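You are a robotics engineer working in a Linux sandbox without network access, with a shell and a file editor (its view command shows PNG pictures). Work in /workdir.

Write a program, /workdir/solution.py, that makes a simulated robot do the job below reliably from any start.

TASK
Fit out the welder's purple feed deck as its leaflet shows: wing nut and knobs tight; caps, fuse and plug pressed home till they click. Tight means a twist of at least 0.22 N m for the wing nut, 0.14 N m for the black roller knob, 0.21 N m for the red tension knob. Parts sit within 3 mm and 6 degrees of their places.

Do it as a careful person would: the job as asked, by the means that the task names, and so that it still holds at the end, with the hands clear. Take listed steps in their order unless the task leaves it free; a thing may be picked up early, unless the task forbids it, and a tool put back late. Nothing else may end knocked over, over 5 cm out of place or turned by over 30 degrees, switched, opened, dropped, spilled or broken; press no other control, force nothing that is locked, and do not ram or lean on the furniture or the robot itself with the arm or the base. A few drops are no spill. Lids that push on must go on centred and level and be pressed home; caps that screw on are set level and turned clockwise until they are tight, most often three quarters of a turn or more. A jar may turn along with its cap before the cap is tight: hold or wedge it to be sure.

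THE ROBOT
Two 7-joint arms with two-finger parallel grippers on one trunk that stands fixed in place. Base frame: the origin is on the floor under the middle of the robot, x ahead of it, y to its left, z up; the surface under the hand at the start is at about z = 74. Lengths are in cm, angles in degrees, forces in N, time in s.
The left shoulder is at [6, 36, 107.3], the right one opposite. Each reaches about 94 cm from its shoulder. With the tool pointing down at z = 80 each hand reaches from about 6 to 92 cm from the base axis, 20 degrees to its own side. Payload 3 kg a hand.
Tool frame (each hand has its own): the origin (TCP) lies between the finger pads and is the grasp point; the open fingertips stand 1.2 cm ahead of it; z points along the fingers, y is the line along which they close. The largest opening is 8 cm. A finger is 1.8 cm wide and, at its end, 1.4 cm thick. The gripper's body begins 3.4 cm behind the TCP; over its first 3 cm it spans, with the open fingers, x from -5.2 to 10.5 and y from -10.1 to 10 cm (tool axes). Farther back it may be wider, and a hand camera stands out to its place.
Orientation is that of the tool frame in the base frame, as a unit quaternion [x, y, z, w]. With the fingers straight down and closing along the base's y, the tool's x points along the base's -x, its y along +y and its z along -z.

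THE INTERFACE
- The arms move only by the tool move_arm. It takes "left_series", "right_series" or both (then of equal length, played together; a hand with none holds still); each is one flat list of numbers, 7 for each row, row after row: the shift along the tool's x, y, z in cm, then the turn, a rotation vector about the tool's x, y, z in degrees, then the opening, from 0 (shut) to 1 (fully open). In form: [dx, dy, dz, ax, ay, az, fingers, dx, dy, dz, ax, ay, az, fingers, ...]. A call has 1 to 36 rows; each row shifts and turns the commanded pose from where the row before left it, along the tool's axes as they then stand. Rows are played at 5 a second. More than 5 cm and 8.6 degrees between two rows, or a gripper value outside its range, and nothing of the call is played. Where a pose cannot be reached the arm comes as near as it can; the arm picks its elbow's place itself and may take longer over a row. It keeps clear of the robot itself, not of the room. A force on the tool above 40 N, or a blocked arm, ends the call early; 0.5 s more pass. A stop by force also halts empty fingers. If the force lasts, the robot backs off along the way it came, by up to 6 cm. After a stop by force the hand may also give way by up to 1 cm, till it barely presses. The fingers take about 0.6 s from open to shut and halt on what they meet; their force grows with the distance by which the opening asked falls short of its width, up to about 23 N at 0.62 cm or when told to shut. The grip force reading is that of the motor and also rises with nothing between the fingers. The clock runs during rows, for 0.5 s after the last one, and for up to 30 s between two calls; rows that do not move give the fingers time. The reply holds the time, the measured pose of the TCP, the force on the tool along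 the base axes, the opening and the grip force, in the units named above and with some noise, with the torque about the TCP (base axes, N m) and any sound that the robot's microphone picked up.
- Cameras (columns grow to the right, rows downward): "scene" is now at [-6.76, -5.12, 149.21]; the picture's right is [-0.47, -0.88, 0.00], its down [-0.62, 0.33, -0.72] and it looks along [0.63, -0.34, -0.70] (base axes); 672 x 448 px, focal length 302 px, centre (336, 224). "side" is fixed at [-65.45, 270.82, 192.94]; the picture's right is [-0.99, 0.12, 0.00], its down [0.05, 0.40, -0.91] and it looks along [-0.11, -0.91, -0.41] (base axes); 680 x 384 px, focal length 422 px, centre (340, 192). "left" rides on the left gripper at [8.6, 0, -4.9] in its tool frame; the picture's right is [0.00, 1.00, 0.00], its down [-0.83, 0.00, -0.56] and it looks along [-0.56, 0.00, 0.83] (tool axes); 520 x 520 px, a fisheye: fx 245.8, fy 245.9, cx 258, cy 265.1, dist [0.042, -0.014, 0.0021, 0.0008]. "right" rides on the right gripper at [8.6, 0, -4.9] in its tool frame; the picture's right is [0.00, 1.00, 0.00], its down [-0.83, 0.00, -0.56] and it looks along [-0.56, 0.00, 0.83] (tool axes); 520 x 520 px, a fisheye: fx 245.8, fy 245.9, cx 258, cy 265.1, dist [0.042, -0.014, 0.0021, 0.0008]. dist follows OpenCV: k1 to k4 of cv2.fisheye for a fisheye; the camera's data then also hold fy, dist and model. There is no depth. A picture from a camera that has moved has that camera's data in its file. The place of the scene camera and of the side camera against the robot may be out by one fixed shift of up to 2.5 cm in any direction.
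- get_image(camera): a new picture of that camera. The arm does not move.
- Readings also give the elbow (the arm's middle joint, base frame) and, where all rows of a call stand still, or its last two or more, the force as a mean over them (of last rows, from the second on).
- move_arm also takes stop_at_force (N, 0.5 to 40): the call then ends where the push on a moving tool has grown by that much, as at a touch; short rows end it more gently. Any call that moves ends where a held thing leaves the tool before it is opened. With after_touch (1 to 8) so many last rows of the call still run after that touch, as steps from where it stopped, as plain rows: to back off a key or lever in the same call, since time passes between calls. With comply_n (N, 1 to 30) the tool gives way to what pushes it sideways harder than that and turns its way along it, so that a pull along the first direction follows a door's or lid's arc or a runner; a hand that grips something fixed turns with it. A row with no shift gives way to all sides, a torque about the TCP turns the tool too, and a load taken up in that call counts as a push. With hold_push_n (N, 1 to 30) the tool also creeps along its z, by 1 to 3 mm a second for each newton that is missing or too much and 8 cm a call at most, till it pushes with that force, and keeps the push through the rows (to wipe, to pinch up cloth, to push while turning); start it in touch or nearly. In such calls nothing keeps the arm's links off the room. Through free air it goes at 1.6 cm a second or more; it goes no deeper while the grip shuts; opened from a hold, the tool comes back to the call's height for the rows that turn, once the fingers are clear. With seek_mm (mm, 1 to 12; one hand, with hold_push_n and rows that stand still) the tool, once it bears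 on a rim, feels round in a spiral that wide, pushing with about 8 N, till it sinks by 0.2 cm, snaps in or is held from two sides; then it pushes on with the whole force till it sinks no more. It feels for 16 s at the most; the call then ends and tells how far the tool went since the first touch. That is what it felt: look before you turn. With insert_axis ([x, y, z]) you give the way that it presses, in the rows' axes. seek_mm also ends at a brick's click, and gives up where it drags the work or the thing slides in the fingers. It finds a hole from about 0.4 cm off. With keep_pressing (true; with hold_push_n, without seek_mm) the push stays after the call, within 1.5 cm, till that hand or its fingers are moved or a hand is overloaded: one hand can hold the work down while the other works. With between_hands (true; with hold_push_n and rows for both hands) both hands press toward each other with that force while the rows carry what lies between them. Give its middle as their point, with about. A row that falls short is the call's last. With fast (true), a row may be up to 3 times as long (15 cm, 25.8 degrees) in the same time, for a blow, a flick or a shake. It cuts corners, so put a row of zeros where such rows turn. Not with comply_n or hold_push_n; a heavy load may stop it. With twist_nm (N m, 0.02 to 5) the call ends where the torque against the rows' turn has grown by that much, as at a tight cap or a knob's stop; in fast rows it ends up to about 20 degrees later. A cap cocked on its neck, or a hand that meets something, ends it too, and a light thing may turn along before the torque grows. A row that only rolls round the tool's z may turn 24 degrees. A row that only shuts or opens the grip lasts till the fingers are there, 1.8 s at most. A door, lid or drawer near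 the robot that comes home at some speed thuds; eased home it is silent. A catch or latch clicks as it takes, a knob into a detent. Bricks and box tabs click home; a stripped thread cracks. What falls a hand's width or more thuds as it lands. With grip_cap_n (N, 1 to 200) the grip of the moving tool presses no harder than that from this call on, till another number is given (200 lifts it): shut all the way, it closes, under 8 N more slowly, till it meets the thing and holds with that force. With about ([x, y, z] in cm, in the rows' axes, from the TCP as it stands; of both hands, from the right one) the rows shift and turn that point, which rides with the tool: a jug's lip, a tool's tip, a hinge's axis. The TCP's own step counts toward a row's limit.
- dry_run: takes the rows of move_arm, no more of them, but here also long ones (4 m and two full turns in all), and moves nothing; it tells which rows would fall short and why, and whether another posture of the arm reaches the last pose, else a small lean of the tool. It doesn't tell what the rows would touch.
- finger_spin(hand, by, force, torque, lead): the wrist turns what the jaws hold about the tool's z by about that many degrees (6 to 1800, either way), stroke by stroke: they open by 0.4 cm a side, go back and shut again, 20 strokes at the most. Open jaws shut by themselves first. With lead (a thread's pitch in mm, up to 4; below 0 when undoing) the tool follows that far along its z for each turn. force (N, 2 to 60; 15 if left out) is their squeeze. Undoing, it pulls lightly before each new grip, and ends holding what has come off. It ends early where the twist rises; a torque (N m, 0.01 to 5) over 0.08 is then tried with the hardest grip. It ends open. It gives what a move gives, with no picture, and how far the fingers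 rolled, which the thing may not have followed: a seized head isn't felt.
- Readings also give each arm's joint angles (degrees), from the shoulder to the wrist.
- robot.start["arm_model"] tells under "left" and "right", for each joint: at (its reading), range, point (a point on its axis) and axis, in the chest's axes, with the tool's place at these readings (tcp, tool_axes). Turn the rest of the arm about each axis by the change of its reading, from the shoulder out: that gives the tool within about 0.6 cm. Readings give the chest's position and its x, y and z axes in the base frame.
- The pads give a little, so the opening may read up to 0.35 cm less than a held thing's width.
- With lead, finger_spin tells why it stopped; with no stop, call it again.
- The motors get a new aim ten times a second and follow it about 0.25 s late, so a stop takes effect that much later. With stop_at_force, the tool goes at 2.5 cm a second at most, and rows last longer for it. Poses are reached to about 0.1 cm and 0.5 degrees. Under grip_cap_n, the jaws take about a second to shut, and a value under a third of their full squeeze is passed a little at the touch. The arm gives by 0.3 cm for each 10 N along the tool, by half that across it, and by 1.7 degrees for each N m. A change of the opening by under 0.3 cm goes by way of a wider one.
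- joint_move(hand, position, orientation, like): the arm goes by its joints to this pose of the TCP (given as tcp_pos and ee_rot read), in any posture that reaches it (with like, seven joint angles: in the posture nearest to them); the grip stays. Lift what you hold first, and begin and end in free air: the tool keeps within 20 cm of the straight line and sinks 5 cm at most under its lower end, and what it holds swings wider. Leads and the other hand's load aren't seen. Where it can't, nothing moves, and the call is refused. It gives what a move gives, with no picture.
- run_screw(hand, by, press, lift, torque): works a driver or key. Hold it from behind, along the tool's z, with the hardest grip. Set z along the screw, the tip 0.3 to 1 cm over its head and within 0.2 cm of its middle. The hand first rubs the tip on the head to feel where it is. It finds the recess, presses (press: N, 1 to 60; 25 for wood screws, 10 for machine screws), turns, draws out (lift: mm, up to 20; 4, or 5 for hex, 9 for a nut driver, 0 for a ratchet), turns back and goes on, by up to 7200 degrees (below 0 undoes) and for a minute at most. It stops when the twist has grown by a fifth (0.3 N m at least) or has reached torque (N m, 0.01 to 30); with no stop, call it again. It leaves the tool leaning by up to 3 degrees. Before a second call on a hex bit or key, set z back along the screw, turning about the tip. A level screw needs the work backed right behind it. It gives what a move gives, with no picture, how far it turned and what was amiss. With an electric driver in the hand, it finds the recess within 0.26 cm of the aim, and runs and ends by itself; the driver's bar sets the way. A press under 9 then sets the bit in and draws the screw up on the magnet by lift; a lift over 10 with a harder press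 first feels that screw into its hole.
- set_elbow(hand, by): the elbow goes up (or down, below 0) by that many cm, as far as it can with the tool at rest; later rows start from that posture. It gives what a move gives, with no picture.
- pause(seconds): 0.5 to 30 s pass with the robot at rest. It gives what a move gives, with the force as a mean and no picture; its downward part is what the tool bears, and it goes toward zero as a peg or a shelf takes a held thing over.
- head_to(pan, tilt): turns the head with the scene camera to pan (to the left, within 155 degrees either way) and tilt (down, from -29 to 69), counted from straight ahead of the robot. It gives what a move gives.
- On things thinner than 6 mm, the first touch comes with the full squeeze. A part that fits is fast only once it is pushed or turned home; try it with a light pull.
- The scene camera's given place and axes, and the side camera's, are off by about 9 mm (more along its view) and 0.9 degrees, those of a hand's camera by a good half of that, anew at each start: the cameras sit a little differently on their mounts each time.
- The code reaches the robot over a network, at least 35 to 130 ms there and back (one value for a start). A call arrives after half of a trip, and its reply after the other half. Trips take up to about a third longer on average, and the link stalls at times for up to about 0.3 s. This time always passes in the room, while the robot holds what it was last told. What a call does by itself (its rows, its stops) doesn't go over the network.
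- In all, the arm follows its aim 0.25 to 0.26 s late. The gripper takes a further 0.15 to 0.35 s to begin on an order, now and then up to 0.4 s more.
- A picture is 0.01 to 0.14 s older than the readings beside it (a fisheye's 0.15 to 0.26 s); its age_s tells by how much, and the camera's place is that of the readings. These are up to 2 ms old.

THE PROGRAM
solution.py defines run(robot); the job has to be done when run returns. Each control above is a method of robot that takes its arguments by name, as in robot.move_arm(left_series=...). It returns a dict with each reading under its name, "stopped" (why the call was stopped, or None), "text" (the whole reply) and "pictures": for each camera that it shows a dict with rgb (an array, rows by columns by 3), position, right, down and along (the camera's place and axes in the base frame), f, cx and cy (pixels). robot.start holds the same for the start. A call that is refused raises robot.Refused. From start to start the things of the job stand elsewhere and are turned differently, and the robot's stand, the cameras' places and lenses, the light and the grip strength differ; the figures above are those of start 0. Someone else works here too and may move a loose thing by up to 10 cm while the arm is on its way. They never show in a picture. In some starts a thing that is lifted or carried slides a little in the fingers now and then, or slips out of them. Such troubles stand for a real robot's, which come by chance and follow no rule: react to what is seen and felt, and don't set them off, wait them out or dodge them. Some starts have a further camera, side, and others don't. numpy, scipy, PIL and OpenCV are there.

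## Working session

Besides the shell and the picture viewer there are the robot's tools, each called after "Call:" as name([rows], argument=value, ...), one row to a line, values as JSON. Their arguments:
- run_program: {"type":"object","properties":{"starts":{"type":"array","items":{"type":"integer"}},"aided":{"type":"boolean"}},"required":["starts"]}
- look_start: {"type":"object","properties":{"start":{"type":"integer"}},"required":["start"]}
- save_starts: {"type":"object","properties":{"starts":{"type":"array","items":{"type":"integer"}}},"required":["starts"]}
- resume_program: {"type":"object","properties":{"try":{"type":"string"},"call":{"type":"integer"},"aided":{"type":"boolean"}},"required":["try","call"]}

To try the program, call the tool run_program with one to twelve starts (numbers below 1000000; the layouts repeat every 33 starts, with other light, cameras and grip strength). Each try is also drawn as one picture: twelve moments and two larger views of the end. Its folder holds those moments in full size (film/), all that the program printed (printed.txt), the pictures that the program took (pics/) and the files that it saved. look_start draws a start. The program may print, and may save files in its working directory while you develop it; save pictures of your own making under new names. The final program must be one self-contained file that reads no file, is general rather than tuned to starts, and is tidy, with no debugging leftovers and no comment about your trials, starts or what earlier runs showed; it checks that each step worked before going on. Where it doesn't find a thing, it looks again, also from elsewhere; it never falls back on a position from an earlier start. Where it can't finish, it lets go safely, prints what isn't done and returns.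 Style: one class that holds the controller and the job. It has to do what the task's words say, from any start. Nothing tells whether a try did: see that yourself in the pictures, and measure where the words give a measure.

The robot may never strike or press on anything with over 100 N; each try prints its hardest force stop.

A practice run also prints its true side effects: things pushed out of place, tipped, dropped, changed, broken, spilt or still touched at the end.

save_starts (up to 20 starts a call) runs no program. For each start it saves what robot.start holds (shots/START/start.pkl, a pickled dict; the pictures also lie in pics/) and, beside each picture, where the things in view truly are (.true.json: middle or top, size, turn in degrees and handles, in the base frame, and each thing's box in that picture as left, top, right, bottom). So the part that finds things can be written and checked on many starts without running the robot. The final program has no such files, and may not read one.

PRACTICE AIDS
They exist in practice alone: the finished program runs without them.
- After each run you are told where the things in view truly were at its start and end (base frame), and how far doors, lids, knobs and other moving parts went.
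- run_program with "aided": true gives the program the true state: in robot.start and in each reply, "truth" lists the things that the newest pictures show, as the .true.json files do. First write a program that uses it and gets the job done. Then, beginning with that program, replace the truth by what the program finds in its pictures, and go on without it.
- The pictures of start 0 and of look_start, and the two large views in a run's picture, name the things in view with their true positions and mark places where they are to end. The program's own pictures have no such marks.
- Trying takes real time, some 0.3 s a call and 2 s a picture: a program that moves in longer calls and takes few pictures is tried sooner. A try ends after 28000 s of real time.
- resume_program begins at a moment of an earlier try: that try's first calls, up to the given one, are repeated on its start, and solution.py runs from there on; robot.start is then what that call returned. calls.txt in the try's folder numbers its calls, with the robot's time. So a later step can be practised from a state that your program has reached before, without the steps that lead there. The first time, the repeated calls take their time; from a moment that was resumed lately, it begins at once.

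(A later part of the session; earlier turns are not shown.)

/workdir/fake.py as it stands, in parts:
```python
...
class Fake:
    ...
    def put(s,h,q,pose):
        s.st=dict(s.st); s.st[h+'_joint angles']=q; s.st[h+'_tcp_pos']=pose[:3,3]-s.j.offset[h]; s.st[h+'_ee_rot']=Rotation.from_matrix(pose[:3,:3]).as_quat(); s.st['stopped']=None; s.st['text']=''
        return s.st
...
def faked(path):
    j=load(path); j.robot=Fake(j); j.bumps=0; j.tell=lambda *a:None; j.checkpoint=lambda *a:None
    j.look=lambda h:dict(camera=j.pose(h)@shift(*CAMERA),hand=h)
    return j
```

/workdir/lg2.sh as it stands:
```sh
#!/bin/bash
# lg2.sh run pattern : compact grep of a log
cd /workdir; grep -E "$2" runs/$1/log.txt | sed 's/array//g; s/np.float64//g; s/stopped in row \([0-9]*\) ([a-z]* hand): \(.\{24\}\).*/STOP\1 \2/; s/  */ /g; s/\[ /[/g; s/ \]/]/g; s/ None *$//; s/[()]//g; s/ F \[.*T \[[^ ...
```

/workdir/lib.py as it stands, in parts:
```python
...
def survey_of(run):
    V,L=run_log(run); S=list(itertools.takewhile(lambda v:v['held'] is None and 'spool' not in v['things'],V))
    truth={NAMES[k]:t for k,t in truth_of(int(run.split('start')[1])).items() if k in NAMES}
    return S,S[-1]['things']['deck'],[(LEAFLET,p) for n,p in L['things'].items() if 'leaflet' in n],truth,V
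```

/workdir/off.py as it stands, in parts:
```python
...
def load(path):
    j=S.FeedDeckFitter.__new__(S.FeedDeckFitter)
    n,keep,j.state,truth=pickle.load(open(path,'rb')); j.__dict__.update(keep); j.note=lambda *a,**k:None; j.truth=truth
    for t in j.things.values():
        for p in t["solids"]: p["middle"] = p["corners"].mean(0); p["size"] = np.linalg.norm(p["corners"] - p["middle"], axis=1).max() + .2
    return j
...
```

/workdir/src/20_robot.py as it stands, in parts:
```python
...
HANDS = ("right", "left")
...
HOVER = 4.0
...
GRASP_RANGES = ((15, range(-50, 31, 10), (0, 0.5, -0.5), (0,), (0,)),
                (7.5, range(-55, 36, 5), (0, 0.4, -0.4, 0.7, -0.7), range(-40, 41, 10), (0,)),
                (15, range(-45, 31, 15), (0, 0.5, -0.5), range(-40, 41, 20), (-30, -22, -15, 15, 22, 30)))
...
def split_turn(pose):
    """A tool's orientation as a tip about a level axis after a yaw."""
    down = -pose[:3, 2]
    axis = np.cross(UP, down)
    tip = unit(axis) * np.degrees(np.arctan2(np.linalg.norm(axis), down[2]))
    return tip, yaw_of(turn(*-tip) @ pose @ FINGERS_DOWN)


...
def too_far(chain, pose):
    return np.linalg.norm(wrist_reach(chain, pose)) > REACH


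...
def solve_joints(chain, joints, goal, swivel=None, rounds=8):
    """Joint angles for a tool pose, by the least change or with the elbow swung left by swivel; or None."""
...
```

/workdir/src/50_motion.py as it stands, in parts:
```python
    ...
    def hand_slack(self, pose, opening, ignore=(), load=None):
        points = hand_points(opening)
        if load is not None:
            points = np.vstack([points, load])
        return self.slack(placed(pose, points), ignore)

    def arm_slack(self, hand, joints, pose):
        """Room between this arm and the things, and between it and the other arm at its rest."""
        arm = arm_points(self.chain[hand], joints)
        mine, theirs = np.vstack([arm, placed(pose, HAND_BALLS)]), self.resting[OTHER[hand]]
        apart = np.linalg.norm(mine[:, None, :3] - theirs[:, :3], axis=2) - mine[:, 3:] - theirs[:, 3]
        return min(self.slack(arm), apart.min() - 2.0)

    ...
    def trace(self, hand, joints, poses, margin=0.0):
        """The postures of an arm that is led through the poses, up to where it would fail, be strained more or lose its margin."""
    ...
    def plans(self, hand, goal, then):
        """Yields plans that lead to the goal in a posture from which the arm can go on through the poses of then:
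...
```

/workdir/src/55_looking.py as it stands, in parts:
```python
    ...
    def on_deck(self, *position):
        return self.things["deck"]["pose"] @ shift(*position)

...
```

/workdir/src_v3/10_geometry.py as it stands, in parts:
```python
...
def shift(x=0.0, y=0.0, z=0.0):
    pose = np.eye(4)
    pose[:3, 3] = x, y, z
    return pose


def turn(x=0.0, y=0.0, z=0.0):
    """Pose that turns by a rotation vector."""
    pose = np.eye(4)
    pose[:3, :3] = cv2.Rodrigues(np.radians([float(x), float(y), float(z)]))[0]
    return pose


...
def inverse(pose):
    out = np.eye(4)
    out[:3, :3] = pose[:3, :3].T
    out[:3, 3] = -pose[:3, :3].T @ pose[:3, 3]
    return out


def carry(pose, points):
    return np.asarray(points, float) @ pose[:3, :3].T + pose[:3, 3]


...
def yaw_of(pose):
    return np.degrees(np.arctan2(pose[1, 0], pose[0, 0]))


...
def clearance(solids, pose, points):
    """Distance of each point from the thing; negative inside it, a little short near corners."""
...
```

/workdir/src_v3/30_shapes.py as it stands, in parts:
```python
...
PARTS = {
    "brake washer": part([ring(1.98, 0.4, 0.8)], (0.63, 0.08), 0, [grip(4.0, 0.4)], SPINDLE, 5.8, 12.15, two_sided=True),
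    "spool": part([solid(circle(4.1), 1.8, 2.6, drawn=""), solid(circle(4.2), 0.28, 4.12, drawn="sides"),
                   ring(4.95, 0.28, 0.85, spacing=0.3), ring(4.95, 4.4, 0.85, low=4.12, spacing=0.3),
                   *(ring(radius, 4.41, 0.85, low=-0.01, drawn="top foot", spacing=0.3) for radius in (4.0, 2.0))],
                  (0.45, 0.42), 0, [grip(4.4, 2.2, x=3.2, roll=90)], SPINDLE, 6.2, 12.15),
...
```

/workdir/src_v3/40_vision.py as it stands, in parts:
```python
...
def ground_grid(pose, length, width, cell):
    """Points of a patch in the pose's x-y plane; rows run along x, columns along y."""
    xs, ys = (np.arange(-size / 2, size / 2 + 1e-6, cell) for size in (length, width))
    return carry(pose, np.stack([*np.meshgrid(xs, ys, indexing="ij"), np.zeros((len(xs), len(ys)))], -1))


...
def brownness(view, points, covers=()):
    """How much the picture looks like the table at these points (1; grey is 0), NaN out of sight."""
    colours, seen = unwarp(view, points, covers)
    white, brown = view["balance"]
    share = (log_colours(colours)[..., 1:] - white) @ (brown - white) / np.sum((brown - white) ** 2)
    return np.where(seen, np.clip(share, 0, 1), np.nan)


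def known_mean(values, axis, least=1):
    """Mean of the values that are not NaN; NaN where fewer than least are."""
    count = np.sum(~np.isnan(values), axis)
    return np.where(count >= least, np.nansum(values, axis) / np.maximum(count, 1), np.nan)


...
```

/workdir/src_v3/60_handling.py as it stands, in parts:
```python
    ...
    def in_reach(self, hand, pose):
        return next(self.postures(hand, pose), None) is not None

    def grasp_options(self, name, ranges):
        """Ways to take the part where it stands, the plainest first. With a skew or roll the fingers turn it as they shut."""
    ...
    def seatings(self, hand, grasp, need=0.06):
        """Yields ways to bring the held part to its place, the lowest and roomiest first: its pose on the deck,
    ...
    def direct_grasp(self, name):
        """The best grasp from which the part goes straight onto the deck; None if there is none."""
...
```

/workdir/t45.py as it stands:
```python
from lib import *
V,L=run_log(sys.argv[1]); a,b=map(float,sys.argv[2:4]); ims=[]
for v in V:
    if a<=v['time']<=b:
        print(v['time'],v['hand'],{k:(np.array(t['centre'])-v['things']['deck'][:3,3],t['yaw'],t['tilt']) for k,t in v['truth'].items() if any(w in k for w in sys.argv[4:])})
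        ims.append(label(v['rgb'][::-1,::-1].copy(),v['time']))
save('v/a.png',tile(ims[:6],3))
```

View /workdir/runs/034_start29/film.png

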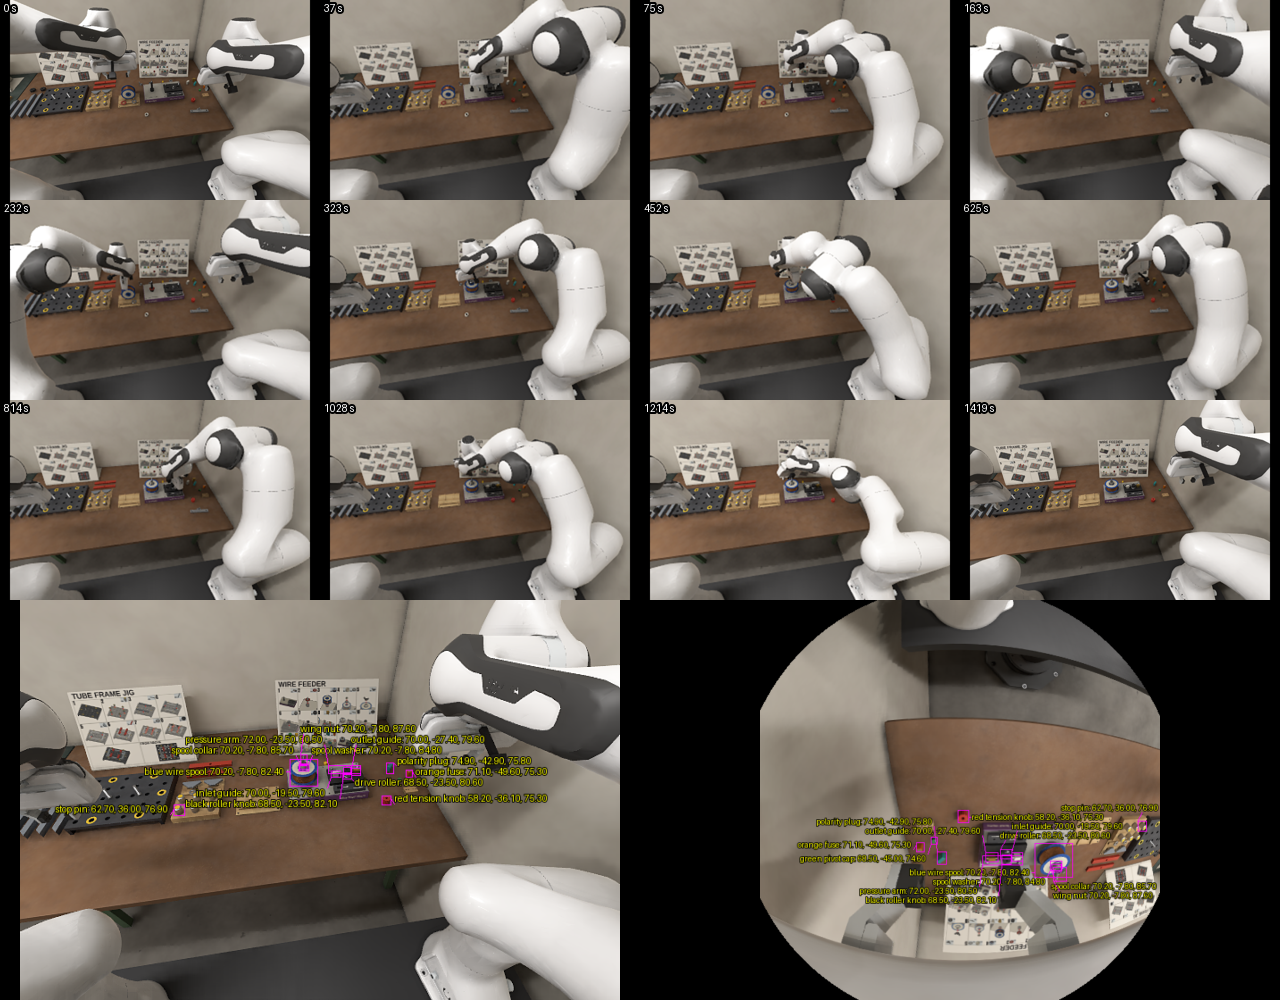

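```bash
cd /workdir; cat > t60.py <<'EOF'
from off import *
for run,ck,name in (('034_start29','pressure_arm','idler bearing'),('034_start31','pressure_arm','idler bearing'),('034_start26','green_cap','yellow cap')):
    j=load(f'runs/{run}/ck_{ck}.pkl'); D=inverse(j.on_deck())
    print(run,{n:(D@t['pose'])[:2,3].round(1).tolist() for n,t in j.things.items() if n not in j.mounted and n not in('table','deck')})
    print('  clutter',[(n,carry(D@t['pose'],t['solids'][0]['middle']).round(1).tolist()) for n,t in j.things.items() if 'clutter' in n and carry(D@t['pose'],t['solids'][0]['middle'])[1]<30])
    p=j.things[name]['pose']; w=j.things['wall']; print('  wall dist',clearance(w['solids'],w['pose'],p[None,:3,3]),'leaflet yaw',[round(yaw_of(t['pose'])) for n,t in j.things.items() if 'leaflet' in n])
    R=[]
    for g in j.grasp_options(name,GRASP_RANGES[1]):
        tool=g['tool']; op=g['span']+.6
        if all(too_far(j.chain[h],tool) for h in HANDS): continue
        way=[shift(z=h)@tool for h in (0,1,2.5,HOVER)]
        fixed=[n for n in j.things if n in PARTS and n not in j.mounted]
        R.append((min(j.hand_slack(shift(z=.15)@p,op,fixed) for p in way),g,way,op))
    R.sort(key=lambda r:-min(r[0],.2)+r[1]['cost']/1e4); print('  free of fixed things',sum(r[0]>=.15 for r in R),'of',len(R))
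    for s,g,way,op in R[:5]:
        per={t:min(j.hand_slack(shift(z=.15)@p,op,[o for o in j.things if o!=t]) for p in way) for t in j.things}
        print('  %.2f'%s,'lean',g['lean'],'yaw',round(split_turn(g['tool'])[1]),[h for h in HANDS if j.in_reach(h,g['tool']) and j.in_reach(h,way[3])],{t:round(v,2) for t,v in per.items() if v<.3})
EOF
python3 t60.py | sed 's/np.float64//g'; W=200 ./lg2.sh 034_start26 "yellow|DRAG"
```

```text
034_start29 {'wall': [-5.0, -38.9], 'leaflet 0': [24.2, 73.0], 'leaflet 1': [19.8, -3.9], 'cradle': [-3.3, 25.7], 'fuse': [1.3, -33.7], 'yellow cap': [13.5, -2.1], 'red knob': [-11.5, -20.1], 'plug': [5.2, -26.9], 'green cap': [-1.2, -29.0], 'idler bearing': [13.6, 8.5], 'holder': [-7.5, -31.0], 'clutter 0': [-38.0, -42.0], 'clutter 1': [-38.0, -42.0], 'clutter 2': [-38.0, -42.0], 'clutter 3': [-38.0, -42.0], 'clutter 4': [-38.0, -42.0], 'clutter 5': [-38.0, -42.0], 'clutter 6': [-38.0, -42.0], 'clutter 7': [-38.0, -42.0], 'clutter 8': [-38.0, -42.0], 'clutter 9': [-38.0, -42.0], 'clutter 10': [-38.0, -42.0], 'clutter 11': [-38.0, -42.0]}
  clutter []
  wall dist [47.43] leaflet yaw [0, -7]
  free of fixed things 119 of 1513
  0.20 lean 10 yaw 38 [] {'table': (0.2), 'idler bearing': (0.26)}
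  0.20 lean -10 yaw -135 [] {'table': (0.2), 'idler bearing': (0.27)}
  0.20 lean 10 yaw 45 [] {'table': (0.2), 'idler bearing': (0.27)}
  0.20 lean -10 yaw -142 [] {'table': (0.2), 'idler bearing': (0.26)}
  0.20 lean -10 yaw -150 [] {'table': (0.2), 'idler bearing': (0.27)}
034_start31 {'wall': [-5.0, -38.9], 'leaflet 0': [24.4, 73.3], 'leaflet 1': [20.0, 9.4], 'cradle': [-3.3, 25.8], 'fuse': [1.8, -35.2], 'yellow cap': [-14.0, 3.2], 'red knob': [-16.3, -29.0], 'plug': [-21.5, -21.4], 'green cap': [12.8, -31.8], 'idler bearing': [-15.9, -37.3], 'holder': [-7.5, -31.0], 'clutter 0': [-38.0, -42.0], 'clutter 1': [-38.0, -42.0], 'clutter 2': [-38.0, -42.0], 'clutter 3': [-38.0, -42.0], 'clutter 4': [-38.0, -42.0], 'clutter 5': [-38.0, -42.0], 'clutter 6': [-38.0, -42.0], 'clutter 7': [-38.0, -42.0], 'clutter 8': [-38.0, -42.0], 'clutter 9': [-38.0, -42.0], 'clutter 10': [-38.0, -42.0], 'clutter 11': [-38.0, -42.0]}
  clutter []
  wall dist [1.56] leaflet yaw [0, 6]
  free of fixed things 4 of 4560
  0.20 lean 35 yaw -90 ['right'] {'table': (0.2), 'wall': (0.25), 'red knob': (-0.5), 'idler bearing': (0.26)}
  0.20 lean 35 yaw -82 ['right'] {'table': (0.2), 'wall': (0.27), 'red knob': (-0.19), 'idler bearing': (0.26)}
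  0.20 lean 35 yaw -90 ['right'] {'table': (0.2), 'red knob': (-0.23), 'idler bearing': (0.25)}
  0.20 lean 35 yaw -97 ['right'] {'table': (0.2), 'wall': (0.27), 'red knob': (-0.12), 'idler bearing': (0.26)}
  0.01 lean 35 yaw -75 ['right'] {'table': (0.2), 'wall': (0.01), 'red knob': (-0.07), 'idler bearing': (0.25)}
034_start26 {'wall': [-5.0, -38.9], 'leaflet 0': [20.2, 3.8], 'leaflet 1': [24.2, 73.1], 'cradle': [-3.3, 25.7], 'fuse': [8.8, -30.1], 'yellow cap': [34.0, -23.1], 'red knob': [-23.5, -11.3], 'plug': [-14.4, -14.1], 'holder': [-7.5, -31.0], 'clutter 0': [-38.0, -42.0], 'clutter 1': [-38.0, -42.0], 'clutter 2': [-38.0, -42.0], 'clutter 3': [-38.0, -42.0], 'clutter 4': [-38.0, -42.0], 'clutter 5': [-38.0, -42.0], 'clutter 6': [-38.0, -42.0], 'clutter 7': [-38.0, -42.0], 'clutter 8': [-38.0, -42.0], 'clutter 9': [-38.0, -42.0], 'clutter 10': [-38.0, -42.0]}
  clutter []
  wall dist [15.78] leaflet yaw [2, 0]
  free of fixed things 0 of 474
  -0.54 lean -45 yaw -143 [] {'wall': (-0.17), 'leaflet 0': (-0.54), 'yellow cap': (0.26)}
  -0.72 lean -45 yaw -143 [] {'wall': (0.02), 'leaflet 0': (-0.72), 'yellow cap': (0.26)}
  -0.76 lean -50 yaw -143 [] {'wall': (-0.58), 'leaflet 0': (-0.76), 'yellow cap': (0.26)}
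  -0.78 lean -40 yaw -143 [] {'leaflet 0': (-0.78), 'yellow cap': (0.26)}
  -0.83 lean -50 yaw -143 [] {'wall': (-0.83), 'leaflet 0': (-0.52), 'yellow cap': (0.26)}
[70] 111.4 FOUND yellow cap 0.80 [0.02, 0.07, -0.04], 0
[674] 1069.5 TAKE yellow cap right lean -15 yaw 115.88 opening 3.00 turns True
[679] 1084.4 refit yellow cap [33.98 -23.08 -0.01] moved 0.04 yaw -0.08 share 0.74 miss [0. , 0.03, -0.04], 0
[685] 1094.7 TROUBLE the fingers did not close on the yellow cap
[688] 1099.3 CHECKPOINT lost yellow cap688
[696] 1113.5 SEARCH yellow cap [33.95 -23.13 0.99] 19 0.79 0, [0.02, -0.03, -0.04], 0 [34.29, -22.95, -0.01], 163.0, 0
[696] 1113.5 TAKE yellow cap right lean 15 yaw 78.96 opening 3.00 turns True
[701] 1125.4 refit yellow cap [34.25 -22.97 -0.01] moved 0.04 yaw -0.08 share 0.87 miss [0.04, 0.01, -0.04], 0
[710] 1138.8 TROUBLE the fingers did not close on the yellow cap
[713] 1143.2 CHECKPOINT lost yellow cap713
[721] 1158.0 SEARCH yellow cap [34.22 -23.01 0.99] 19 0.80 0, [0.02, -0.01, -0.04], 0 [34.39, -22.95, -0.01], 164.0, 0
[721] 1158.0 TROUBLE no hand gets round the yellow cap
[721] 1158.0 CHECKPOINT lost yellow cap721
[730] 1182.7 SEARCH yellow cap [34.34 -23. 0.99] 19 0.77 0, [0.03, -0.01, -0.04], 0 [34.39, -22.95, -0.01], 164.0, 0
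[730] 1182.7 TROUBLE no hand gets round the yellow cap
[730] 1182.7 CHECKPOINT lost yellow cap730
[738] 1205.9 SEARCH yellow cap [34.32 -22.99 0.99] 19 0.80 0, [0.05, -0.03, -0.04], 0 [34.39, -22.95, -0.01], 164.0, 0
[738] 1205.9 TROUBLE no hand gets round the yellow cap
[738] 1205.9 CHECKPOINT lost yellow cap738
[746] 1228.2 SEARCH yellow cap [34.31 -22.97 0.99] 19 0.81 0, [0.04, 0.01, -0.04], 0 [34.39, -22.95, -0.01], 164.0, 0
[746] 1228.2 TROUBLE no hand gets round the yellow cap
[746] 1228.2 CHECKPOINT lost yellow cap746
[754] 1251.6 SEARCH yellow cap [34.32 -23.01 0.99] 19 0.78 0, [0.02, -0.01, -0.04], 0 [34.39, -22.95, -0.01], 164.0, 0
[754] 1251.6 TROUBLE no hand gets round the yellow cap
[754] 1251.6 CHECKPOINT lost yellow cap754
[762] 1274.3 SEARCH yellow cap [34.34 -22.99 0.99] 19 0.81 0, [0.04, -0.01, -0.04], 0 [34.39, -22.95, -0.01], 164.0, 0
[762] 1274.3 TROUBLE no hand gets round the yellow cap
```

```bash
cd /workdir; grep -n "40 N\|above\|blocked" runs/034_start18/replies.txt | cut -c1-300 | head -5; grep -n "blocked" runs/034_start13/replies.txt | cut -c1-300; W=220 ./lg2.sh 034_start18 "TROUBLE|DROP|DOUBT|FAR"; W=220 ./lg2.sh 034_start13 "TROUBLE|DROP|DOUBT|FAR"; cat t15.py
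```

```text
460:[460] move_arm {'right_series': 3} J[-15, 86, 5, 33, -12, 28, -104] stops so far: 1, the hardest at 40 N stopped in row 1 (right hand): the force on the tool passed its limit at 40 N (the readings are from after the stop); the commanded pose is now the measured one
461:[461] move_arm {'right_series': 1} J[-15, 86, 5, 33, -12, 28, -104] stops so far: 1, the hardest at 40 N stopped in row 1 (right hand): the held thing left the tool; the commanded pose is now the measured one
462:[462] move_arm {'right_series': 3} J[-15, 86, 5, 33, -12, 28, -104] stops so far: 1, the hardest at 40 N
463:[463] move_arm {'right_series': 3, 'stop_at_force': 10} J[-15, 81, 5, 41, -12, 26, -103] stops so far: 1, the hardest at 40 N
464:[464] move_arm {'right_series': 3, 'stop_at_force': 10} J[-15, 76, 5, 45, -12, 25, -103] stops so far: 1, the hardest at 40 N
668:[669] move_arm {'right_series': 18} J[77, -14, -68, 137, -18, 49, -17] the right forearm leant on something, up to 52 N hardest press of base, trunk or arm so far: 51 N stops so far: 1 stopped in row 15 (right hand): the arm was blocked (forearm on something outside); the commanded pose is now t
[461] 765.8 DROP | at [32.47 -24.8 3.41] yaw 97.29 w 2.55 37.20 STOP1 the held thing left the 
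[462] 767.4 TROUBLE the inlet guide slipped out of the fingers
[192] 316.9 TROUBLE the right hand finds no way to the place of the collar
[669] 1034.0 TROUBLE the right arm was stopped on its way STOP15 the arm was blocked for
from offj import *
for run in sys.argv[1:]:
  j=FeedDeckFitter.__new__(FeedDeckFitter); j.__dict__.update(pickle.load(open(f'data/{run}/found.pkl','rb'))); out=[]; T=time.time(); j.spurned=[]
  for h in HANDS:
    q=next(j.postures(h,tool_pose(PARKING[h][0]))); j.resting[h]=np.vstack([arm_points(j.chain[h],q),placed(tool_pose(PARKING[h][0]),HAND_BALLS)])
  for n,spec in PARTS.items():
    t=time.time()
    g=j.direct_grasp(n); d=g is not None; g=g or j.any_grasp(n)
    if g:
        z=next(j.seatings(g['hand'],g))['short'] if d else 0
        if not (d and g['hand']=='right' and not g['lean'] and not z and not g['tight']) : out.append(f"{n[:3]}:{g['hand'][0]}{'' if d else '*'}{g['lean'] or ''}"+('s' if g['turns'] else '')+('t' if g['tight'] else '')+(f"/{z:.1f}" if z else '')+(f"({time.time()-t:.0f}s)" if time.time()-t>3 else ''))
    else: out.append(f"{n[:3]}:NONE{j.things[n]['pose'][:2,3]-j.on_deck()[:2,3]}")
    j.add_thing(n,spec['solids'],j.on_deck()@spec['seat'])
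  print(run[9:],' '.join(out),round(time.time()-T),flush=True)
```

```bash
cd /workdir; awk '{n=substr($1,2)+0} n>=440 && n<=485' runs/034_start18/log.txt | sed 's/array//g; s/  */ /g' | cut -c1-220; sed -n 452,461p runs/034_start18/replies.txt | cut -c1-120; echo; awk '{n=substr($1,2)+0} n>=660 && n<=676' runs/034_start13/log.txt | sed 's/array//g; s/  */ /g'| cut -c1-200; sed -n 662,674p runs/034_start13/replies.txt | cut -c1-110
```

```text
[441] 733.3 twist 4.00 | at [-1.23 -7.56 8.87] yaw 101.45 F [-0.43 -0.6 -0.89] T [-0.03 -0.06 0.19] w 2.48 36.80 None 
[442] 734.5 twist 8.00 | at [-1.23 -7.57 8.87] yaw 97.29 F [-0.2 -0.27 -3.48] T [-0.01 -0.01 0.19] w 2.48 36.80 None 
[443] 735.8 twist 12.00 | at [-1.23 -7.55 8.87] yaw 93.81 F [-0.76 -0.26 -3.27] T [-0.03 0.08 0.65] w 2.48 36.70 None 
[443] 735.8 stroke 12 | at [-1.23 -7.55 8.87] yaw 93.81 F [-0.76 -0.26 -3.27] T [-0.03 0.08 0.65] w 2.48 36.70 None 
[447] 740.8 picture 47 right [ 58.43 -38.48 86.91] yaw 92.75 tip 0.00
[447] 740.8 DONE black knob 0.09 0.52 (([ 0. , -0.04, 0.01]), 0)
[447] 740.8 CHECKPOINT black knob
[447] 740.8 TAKE inlet guide right lean -15 yaw 97.25 opening 4.96 turns True
[453] 755.1 picture 48 right [ 92.3 -55.49 81.48] yaw 97.37 tip 33.46
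[453] 755.1 refit inlet guide [ 32.7 -24.29 0.01] moved 0.03 yaw 11.46 share 0.80 miss (([ 0.07, -0.01, -0.05]), 0)
[460] 764.7 shut [ 0.03 -0. -0.03] | at [ 32.49 -24.8 3.55] yaw 97.20 F [-0.66 0.22 0.42] T [ 0.01 0.03 -0.01] w 2.54 36.50 stopped in row 1 (right hand): the force on the tool passed its limit at 40 N (the readings are 
[461] 765.8 DROP | at [ 32.47 -24.8 3.41] yaw 97.29 F [-0.23 -0.16 1.21] T [-0.01 -0.01 -0.05] w 2.55 37.20 stopped in row 1 (right hand): the held thing left the tool; the commanded pose is now the measured one 
[462] 767.4 TROUBLE the inlet guide slipped out of the fingers
[465] 771.8 CHECKPOINT lost inlet guide465
[468] 776.7 picture 49 right [ 84.01 -50.05 87.13] yaw 150.14 tip 23.75
[472] 783.8 picture 50 right [ 87.69 -55.08 89.97] yaw -0.12 tip 35.75
[472] 783.8 SEARCH inlet guide [ 33.26 -24.11 1.01] 19 0.81 (0, (([ 0.06, -0.04, -0.05]), 0)) (([ 32.57, -24.4 , 0.01]), 7.0, 0)
[472] 783.8 TAKE inlet guide right lean -15 yaw 93.78 opening 4.96 turns True
[476] 793.9 picture 51 right [ 92.08 -55.86 81.17] yaw 93.72 tip 32.80
[476] 793.9 refit inlet guide [ 32.5 -24.4 0.01] moved 0.04 yaw 8.08 share 0.82 miss (([ 0.07, -0. , -0.05]), 0)
[480] 801.5 shut [ 0.02 0. -0. ] | at [ 32.29 -24.9 3.43] yaw 94.23 F [-0.26 0.14 1.87] T [ 0.02 -0.04 -0.04] w 2.60 37.10 None 
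[482] 802.4 picture 52 right [ 92.02 -55.8 77.42] yaw 94.23 tip 33.51
[482] 802.4 hold inlet guide moved [0.01 0.01 0.01] [-0. -0. -0.] share 0.18 true-held (([-0.21, -0. , -0.24]), 2)
[483] 803.9 SET DOWN inlet guide tilt 0.00
[452] move_arm {'right_series': 1} J[-15, 76, 4, 45, -12, 26, -103]
[453] get_image {'camera': 'right'} 
[454] move_arm {'right_series': 1, 'stop_at_force': 10} J[-15, 77, 5, 44, -12, 26, -103]
[455] move_arm {'right_series': 1, 'stop_at_force': 10} J[-15, 76, 5, 44, -12, 26, -104]
[456] move_arm {'right_series': 1, 'stop_at_force': 10} J[-15, 77, 5, 44, -12, 26, -104]
[457] move_arm {'right_series': 17, 'stop_at_force': 4} J[-15, 86, 5, 32, -12, 28, -105]
[458] move_arm {'right_series': 1, 'stop_at_force': 10} J[-15, 87, 5, 32, -12, 28, -105]
[459] move_arm {'right_series': 1, 'stop_at_force': 10} J[-14, 87, 5, 31, -11, 29, -105]
[460] move_arm {'right_series': 3} J[-15, 86, 5, 33, -12, 28, -104] stops so far: 1, the hardest at 40 N stopped in row 
[461] move_arm {'right_series': 1} J[-15, 86, 5, 33, -12, 28, -104] stops so far: 1, the hardest at 40 N stopped in row 

[660] 1015.5 picture 78 right [ 73.32 -46.84 80.56] yaw -60.00 tip 0.11
[660] 1015.5 refit red knob [ 13.55 -30.87 0.01] moved 0.02 yaw -0.00 share 0.92 miss (([ 0.02, -0.06, 0. ]), 0)
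[663] 1022.0 shut [ 0.04 -0. -0.07] | at [ 13.59 -30.91 2.56] yaw -60.00 F [-0.08 0.11 1.4 ] T [-0.01 0.03 0.01] w 2.69 43.20 None 
[665] 1022.8 picture 79 right [ 73.31 -46.88 76.55] yaw -60.00 tip 0.11
[665] 1022.8 hold red knob moved [0.05 0.01 0.1 ] [-0. 0. 0.] share 0.81 true-held (([ 0.01, -0.06, -0.12]), 0)
[669] 1034.0 DRIFT 18 15 [ 77.1 -13.9 -68.2 137.2 -17.9 49.4 -17.2] [ 72.02 -11.77 -63.49 137.41 -14.04 48.77 46.38]
[669] 1034.0 TROUBLE the right arm was stopped on its way (stopped in row 15 (right hand): the arm was blocked (forearm on something outside); the commanded pose is now the measured one)
[669] 1034.0 SET DOWN red knob tilt 0.00
[673] 1040.8 picture 80 right [37.72 8.16 80.41] yaw -0.11 tip 0.36
[673] 1040.8 hold red knob moved [-0.01 0. -0.04] [ 0. -0.2 -0. ] share 0.72 true-held (([ 0.02, 0.03, -0.08]), 0)
[663] move_arm {'right_series': 3} J[22, 57, -36, 91, 42, 47, 28]
[664] move_arm {'right_series': 1} J[22, 57, -36, 91, 42, 47, 28]
[665] get_image {'camera': 'right'} 
[666] move_arm {'right_series': 4} J[23, 54, -38, 92, 41, 49, 28]
[667] move_arm {'right_series': 8} J[68, 0, -62, 135, 0, 45, 50]
[668] joint_move {'hand': 'right'} J[68, 0, -62, 135, 0, 45, 50]
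[669] move_arm {'right_series': 18} J[77, -14, -68, 137, -18, 49, -17] the right forearm leant on something, u
[670] joint_move {'hand': 'right'} J[28, -6, -20, 138, -4, 48, -28] hardest press of base, trunk or arm so far
[671] move_arm {'right_series': 15} J[51, 26, 3, 128, -3, 26, 56] hardest press of base, trunk or arm so far: 
[672] move_arm {'right_series': 1} J[51, 26, 3, 128, -3, 26, 56] hardest press of base, trunk or arm so far: 5
[673] get_image {'camera': 'right'} 
[674] move_arm {'right_series': 7} J[51, 31, 2, 127, -3, 22, 56] hardest press of base, trunk or arm so far: 5
[675] move_arm {'right_series': 10, 'stop_at_force': 3} J[53, 32, 1, 126, -2, 22, 56] hardest press of base, t
```

```bash
cd /workdir; cat > t61.py <<'EOF'
from fake import *
j=faked('runs/034_start13/ck_yellow_cap.pkl'); h='right'; n='red knob'
g=j.direct_grasp(n); j.things.pop(n); j.held[h]=dict(g,seen=g['seat']); T=shift(z=3)@g['tool']
q=solve_joints(j.chain[h],[23,54,-38,92,41,49,28],T); j.state=j.robot.put(h,q,T); j.state[h+'_width']=2.7; j.aim[h]=T
s=next(j.seatings(h,j.held[h])); tool=s['tool']; goal=shift(z=PARTS[n]['travel']+1.5)@tool
first,post,second=next(j.plans(h,goal,[tool]+[tool@turn(z=a) for a in range(0,181,15)]))
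print(len(first),post,len(second)); A=j.trace(h,q,first); print('onward',A[-1],j.arm_slack(h,A[-1],first[-1]))
for st in (post[-1],np.array([68,0,-62,135,0,45,50.])):
  qq=st
  for k,p in enumerate(second[1:19]):
    qq=solve_joints(j.chain[h],qq,p)
    if k%3==0: print(k,qq.round(),round(j.arm_slack(h,qq,p),2),p[:3,3])
EOF
python3 t61.py; python3 t45.py 034_start26 1084 1126 yellow | cut -c1-150
```

```text
8 [array([ -1.8 ,  -0.09,   7.22, 135.2 ,   0.02,  44.9 ,  50.16])] 34
onward [ 71.33  -0.23 -65.91 135.2   -0.29  44.9   50.39] 3.0
0 [ -1.  -5.   8. 138.   1.  48.  50.] 3.0 [ 53.56 -29.32  99.  ]
3 [  0.  -5.   8. 138.   1.  48.  35.] 3.0 [ 53.56 -29.32  99.  ]
6 [  1.  -5.   7. 138.   1.  48.  13.] 3.0 [ 53.56 -29.32  99.  ]
9 [  2.  -5.   6. 138.   1.  48.  -9.] 3.0 [ 53.56 -29.32  99.  ]
12 [  3.  -5.   5. 138.   1.  48. -31.] 3.0 [ 53.56 -29.32  99.  ]
15 [  4.  -5.   4. 138.   0.  48. -53.] 3.0 [ 53.56 -29.32  99.  ]
0 [ 70. -11. -61. 137. -13.  49.  60.] 0.53 [ 53.56 -29.32  99.  ]
3 [ 72. -12. -63. 137. -14.  49.  46.] 0.06 [ 53.56 -29.32  99.  ]
6 [ 76. -13. -67. 137. -16.  49.  26.] -0.87 [ 53.56 -29.32  99.  ]
9 [ 80. -16. -71. 137. -20.  50.   6.] -2.17 [ 53.56 -29.32  99.  ]
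12 [ 83. -19. -74. 137. -24.  51. -13.] -3.9 [ 53.56 -29.32  99.  ]
15 [ 87. -24. -77. 136. -29.  53. -32.] -5.97 [ 53.56 -29.32  99.  ]
1084.4 right {'yellow bearing cap': (array([ 33.955, -23.103,   0.588]), 163.0, 0)}
1105.7 right {'yellow bearing cap': (array([ 34.255, -23.003,   0.588]), 163.0, 0)}
1113.5 right {'yellow bearing cap': (array([ 34.255, -23.003,   0.588]), 163.0, 0)}
1125.4 right {'yellow bearing cap': (array([ 34.255, -23.003,   0.588]), 163.0, 0)}
```

View /workdir/v/a.png

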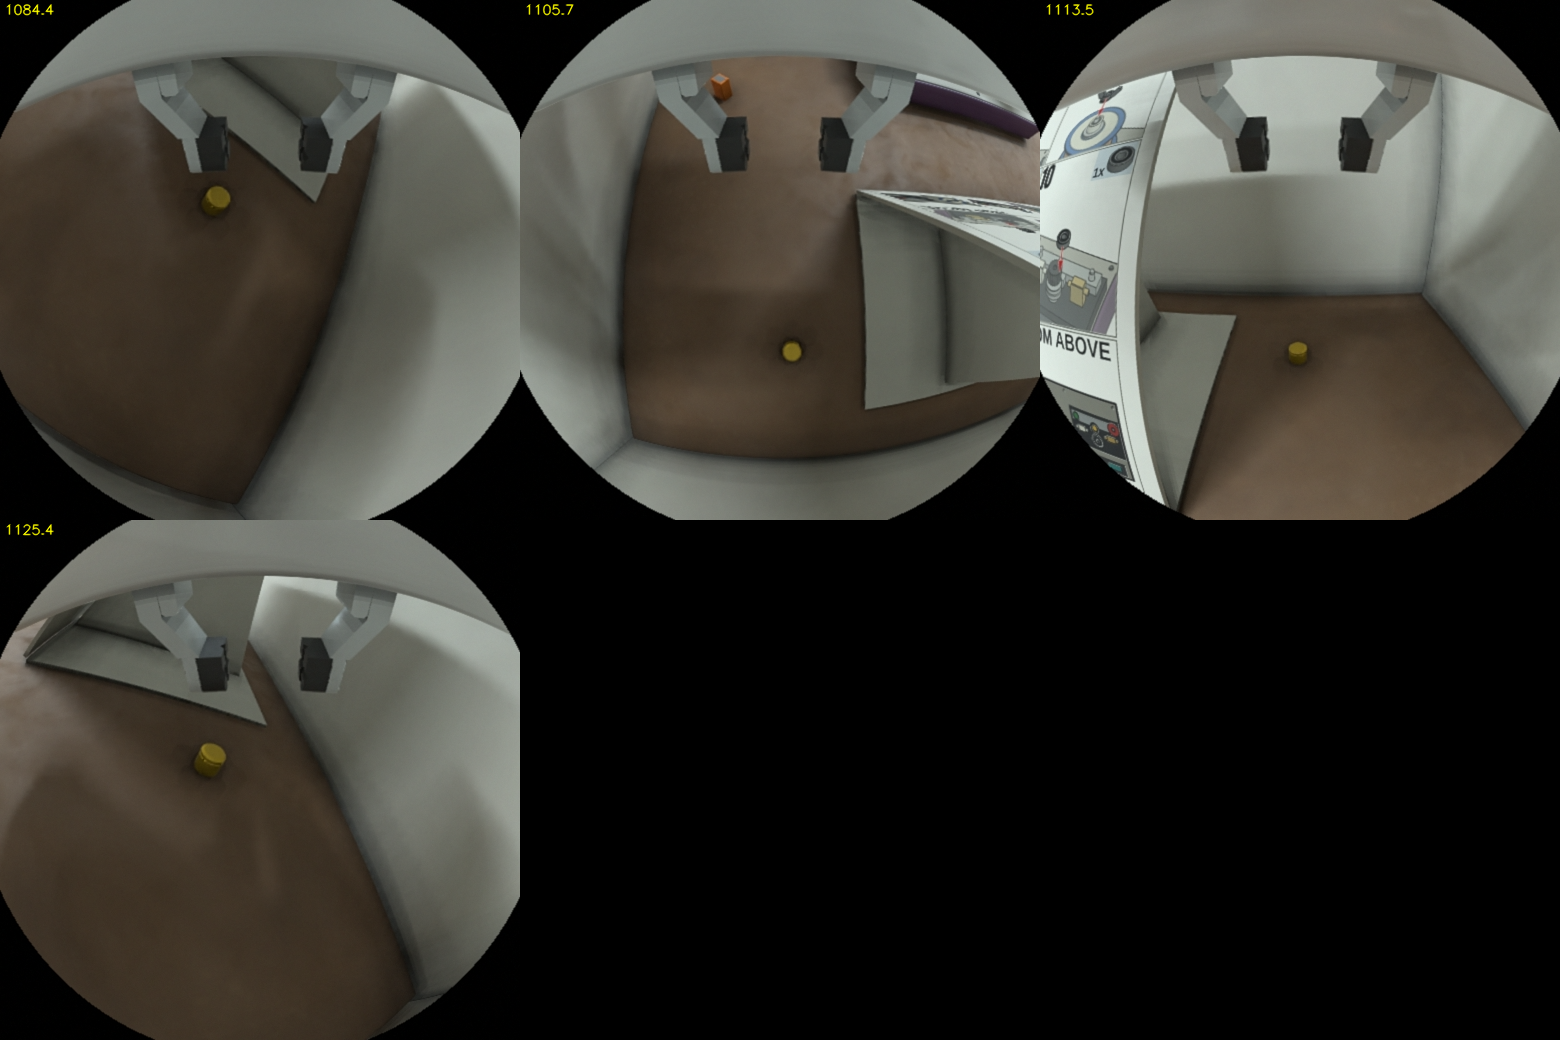

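```bash
cd /workdir; ls data | tr '\n' ' ' | cut -c1-900; cat > t62.py <<'EOF'
from lib import *
def edge(views,start,breadth,covers):
    cell, length = 0.2, 40.0
    points = ground_grid(start @ shift(length / 2), length, breadth, cell)[:, ::5]
    brown = known_mean(np.array([brownness(view, points,covers) for view in views]), 0)
    profile = known_mean(brown, 1, least=4)
    reach = int(2.0 / cell)
    drop = known_mean(np.array([profile[reach - k:len(profile) - reach - k] - profile[reach + k:len(profile) - reach + k] for k in range(1, reach + 1)]), 0, least=reach)
    if not (drop > 0.3).any(): return np.nan,np.nanmax(drop)
    return (np.nanargmax(drop) + reach) * cell,np.nanmax(drop)
for run in sorted(os.listdir('data')):
    if run[:3] not in ('034','032','029'): continue
    S,deck,leaf,truth,V=survey_of(run)
    b=edge(S,deck@shift(25,-30),14,leaf); f=edge(S,deck@turn(z=180)@shift(20,0),50,leaf); w=edge(S,deck@turn(z=-90)@shift(20,-5),50,leaf)
    print(run[2:3]+run[9:],'%.1f(%.1f) %.1f(%.1f) %.1f'%(b[0]+25,b[1],f[0]+20,f[1],w[0]+20),end=' | ')
EOF
python3 t62.py; echo; grep -h "TAKE.*turns True" runs/03[24]*/log.txt | cut -c1-90 | grep -v idler
```

```text
027_start14 027_start15 027_start16 027_start17 027_start19 027_start5 029_start20 029_start21 029_start22 029_start23 029_start24 029_start25 031_start0 031_start1 031_start26 031_start27 031_start28 031_start30 031_start31 031_start32 032_start10 032_start11 032_start12 032_start2 032_start3 032_start4 032_start6 032_start7 032_start8 032_start9 033_start13 033_start18 033_start29 033_start3 034_start0 034_start1 034_start13 034_start14 034_start15 034_start18 034_start26 034_start29 034_start31 034_start5 cases hues.pkl 
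920 44.8(0.7) 37.6(0.5) 38.4 | 921 44.8(0.6) 37.6(0.5) 38.4 | 922 45.0(0.5) 37.6(0.5) 38.4 | 923 45.0(0.6) 38.0(0.4) 38.4 | 924 45.0(0.6) 37.8(0.6) 38.4 | 925 45.2(0.5) 38.0(0.5) 38.4 | 210 44.8(0.6) 37.2(0.6) 38.4 | 211 44.8(0.6) 38.0(0.6) 38.4 | 212 45.0(0.5) 37.8(0.4) 38.4 | 22 45.0(0.6) 37.2(0.6) 38.4 | 23 45.2(0.6) 37.2(0.6) 38.4 | 24 45.2(0.5) 37.4(0.5) 38.4 | 26 45.0(0.6) 37.8(0.5) 38.4 | 27 44.8(0.6) 38.0(0.5) 38.4 | 28 44.8(0.5) 37.2(0.6) 38.4 | 29 44.8(0.6) 38.0(0.5) 38.4 | 40 44.8(0.6) 37.2(0.6) 38.4 | 41 44.8(0.6) 37.8(0.6) 38.4 | 413 44.8(0.6) 38.0(0.5) 38.4 | 414 45.0(0.6) 38.0(0.5) 38.4 | 415 44.8(0.6) 37.8(0.5) 38.4 | 418 45.0(0.6) 37.6(0.4) 38.4 | 426 45.0(0.6) 38.0(0.6) 38.4 | 429 45.2(0.5) 37.4(0.5) 38.4 | 431 44.8(0.6) 37.6(0.5) 38.4 | 45 44.8(0.6) 38.0(0.6) 38.4 | 
[720] 1180.6 TAKE plug right lean -30 yaw 156.22 opening 3.73 turns True
[528] 854.7 TAKE outlet guide right lean 0 yaw 126.56 opening 4.48 turns True
[487] 797.5 TAKE outlet guide right lean 0 yaw -69.09 opening 3.99 turns True
[496] 843.6 TAKE pressure arm right lean 25 yaw -34.60 opening 2.92 turns True
[218] 339.4 TAKE wing nut right lean 0 yaw 43.02 opening 2.78 turns True
[477] 788.1 TAKE outlet guide right lean 25 yaw -102.69 opening 2.30 turns True
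[796] 1190.8 TAKE fuse right lean 15 yaw -114.55 opening 2.38 turns True
[447] 740.8 TAKE inlet guide right lean -15 yaw 97.25 opening 4.96 turns True
[472] 783.8 TAKE inlet guide right lean -15 yaw 93.78 opening 4.96 turns True
[674] 1069.5 TAKE yellow cap right lean -15 yaw 115.88 opening 3.00 turns True
[696] 1113.5 TAKE yellow cap right lean 15 yaw 78.96 opening 3.00 turns True
```

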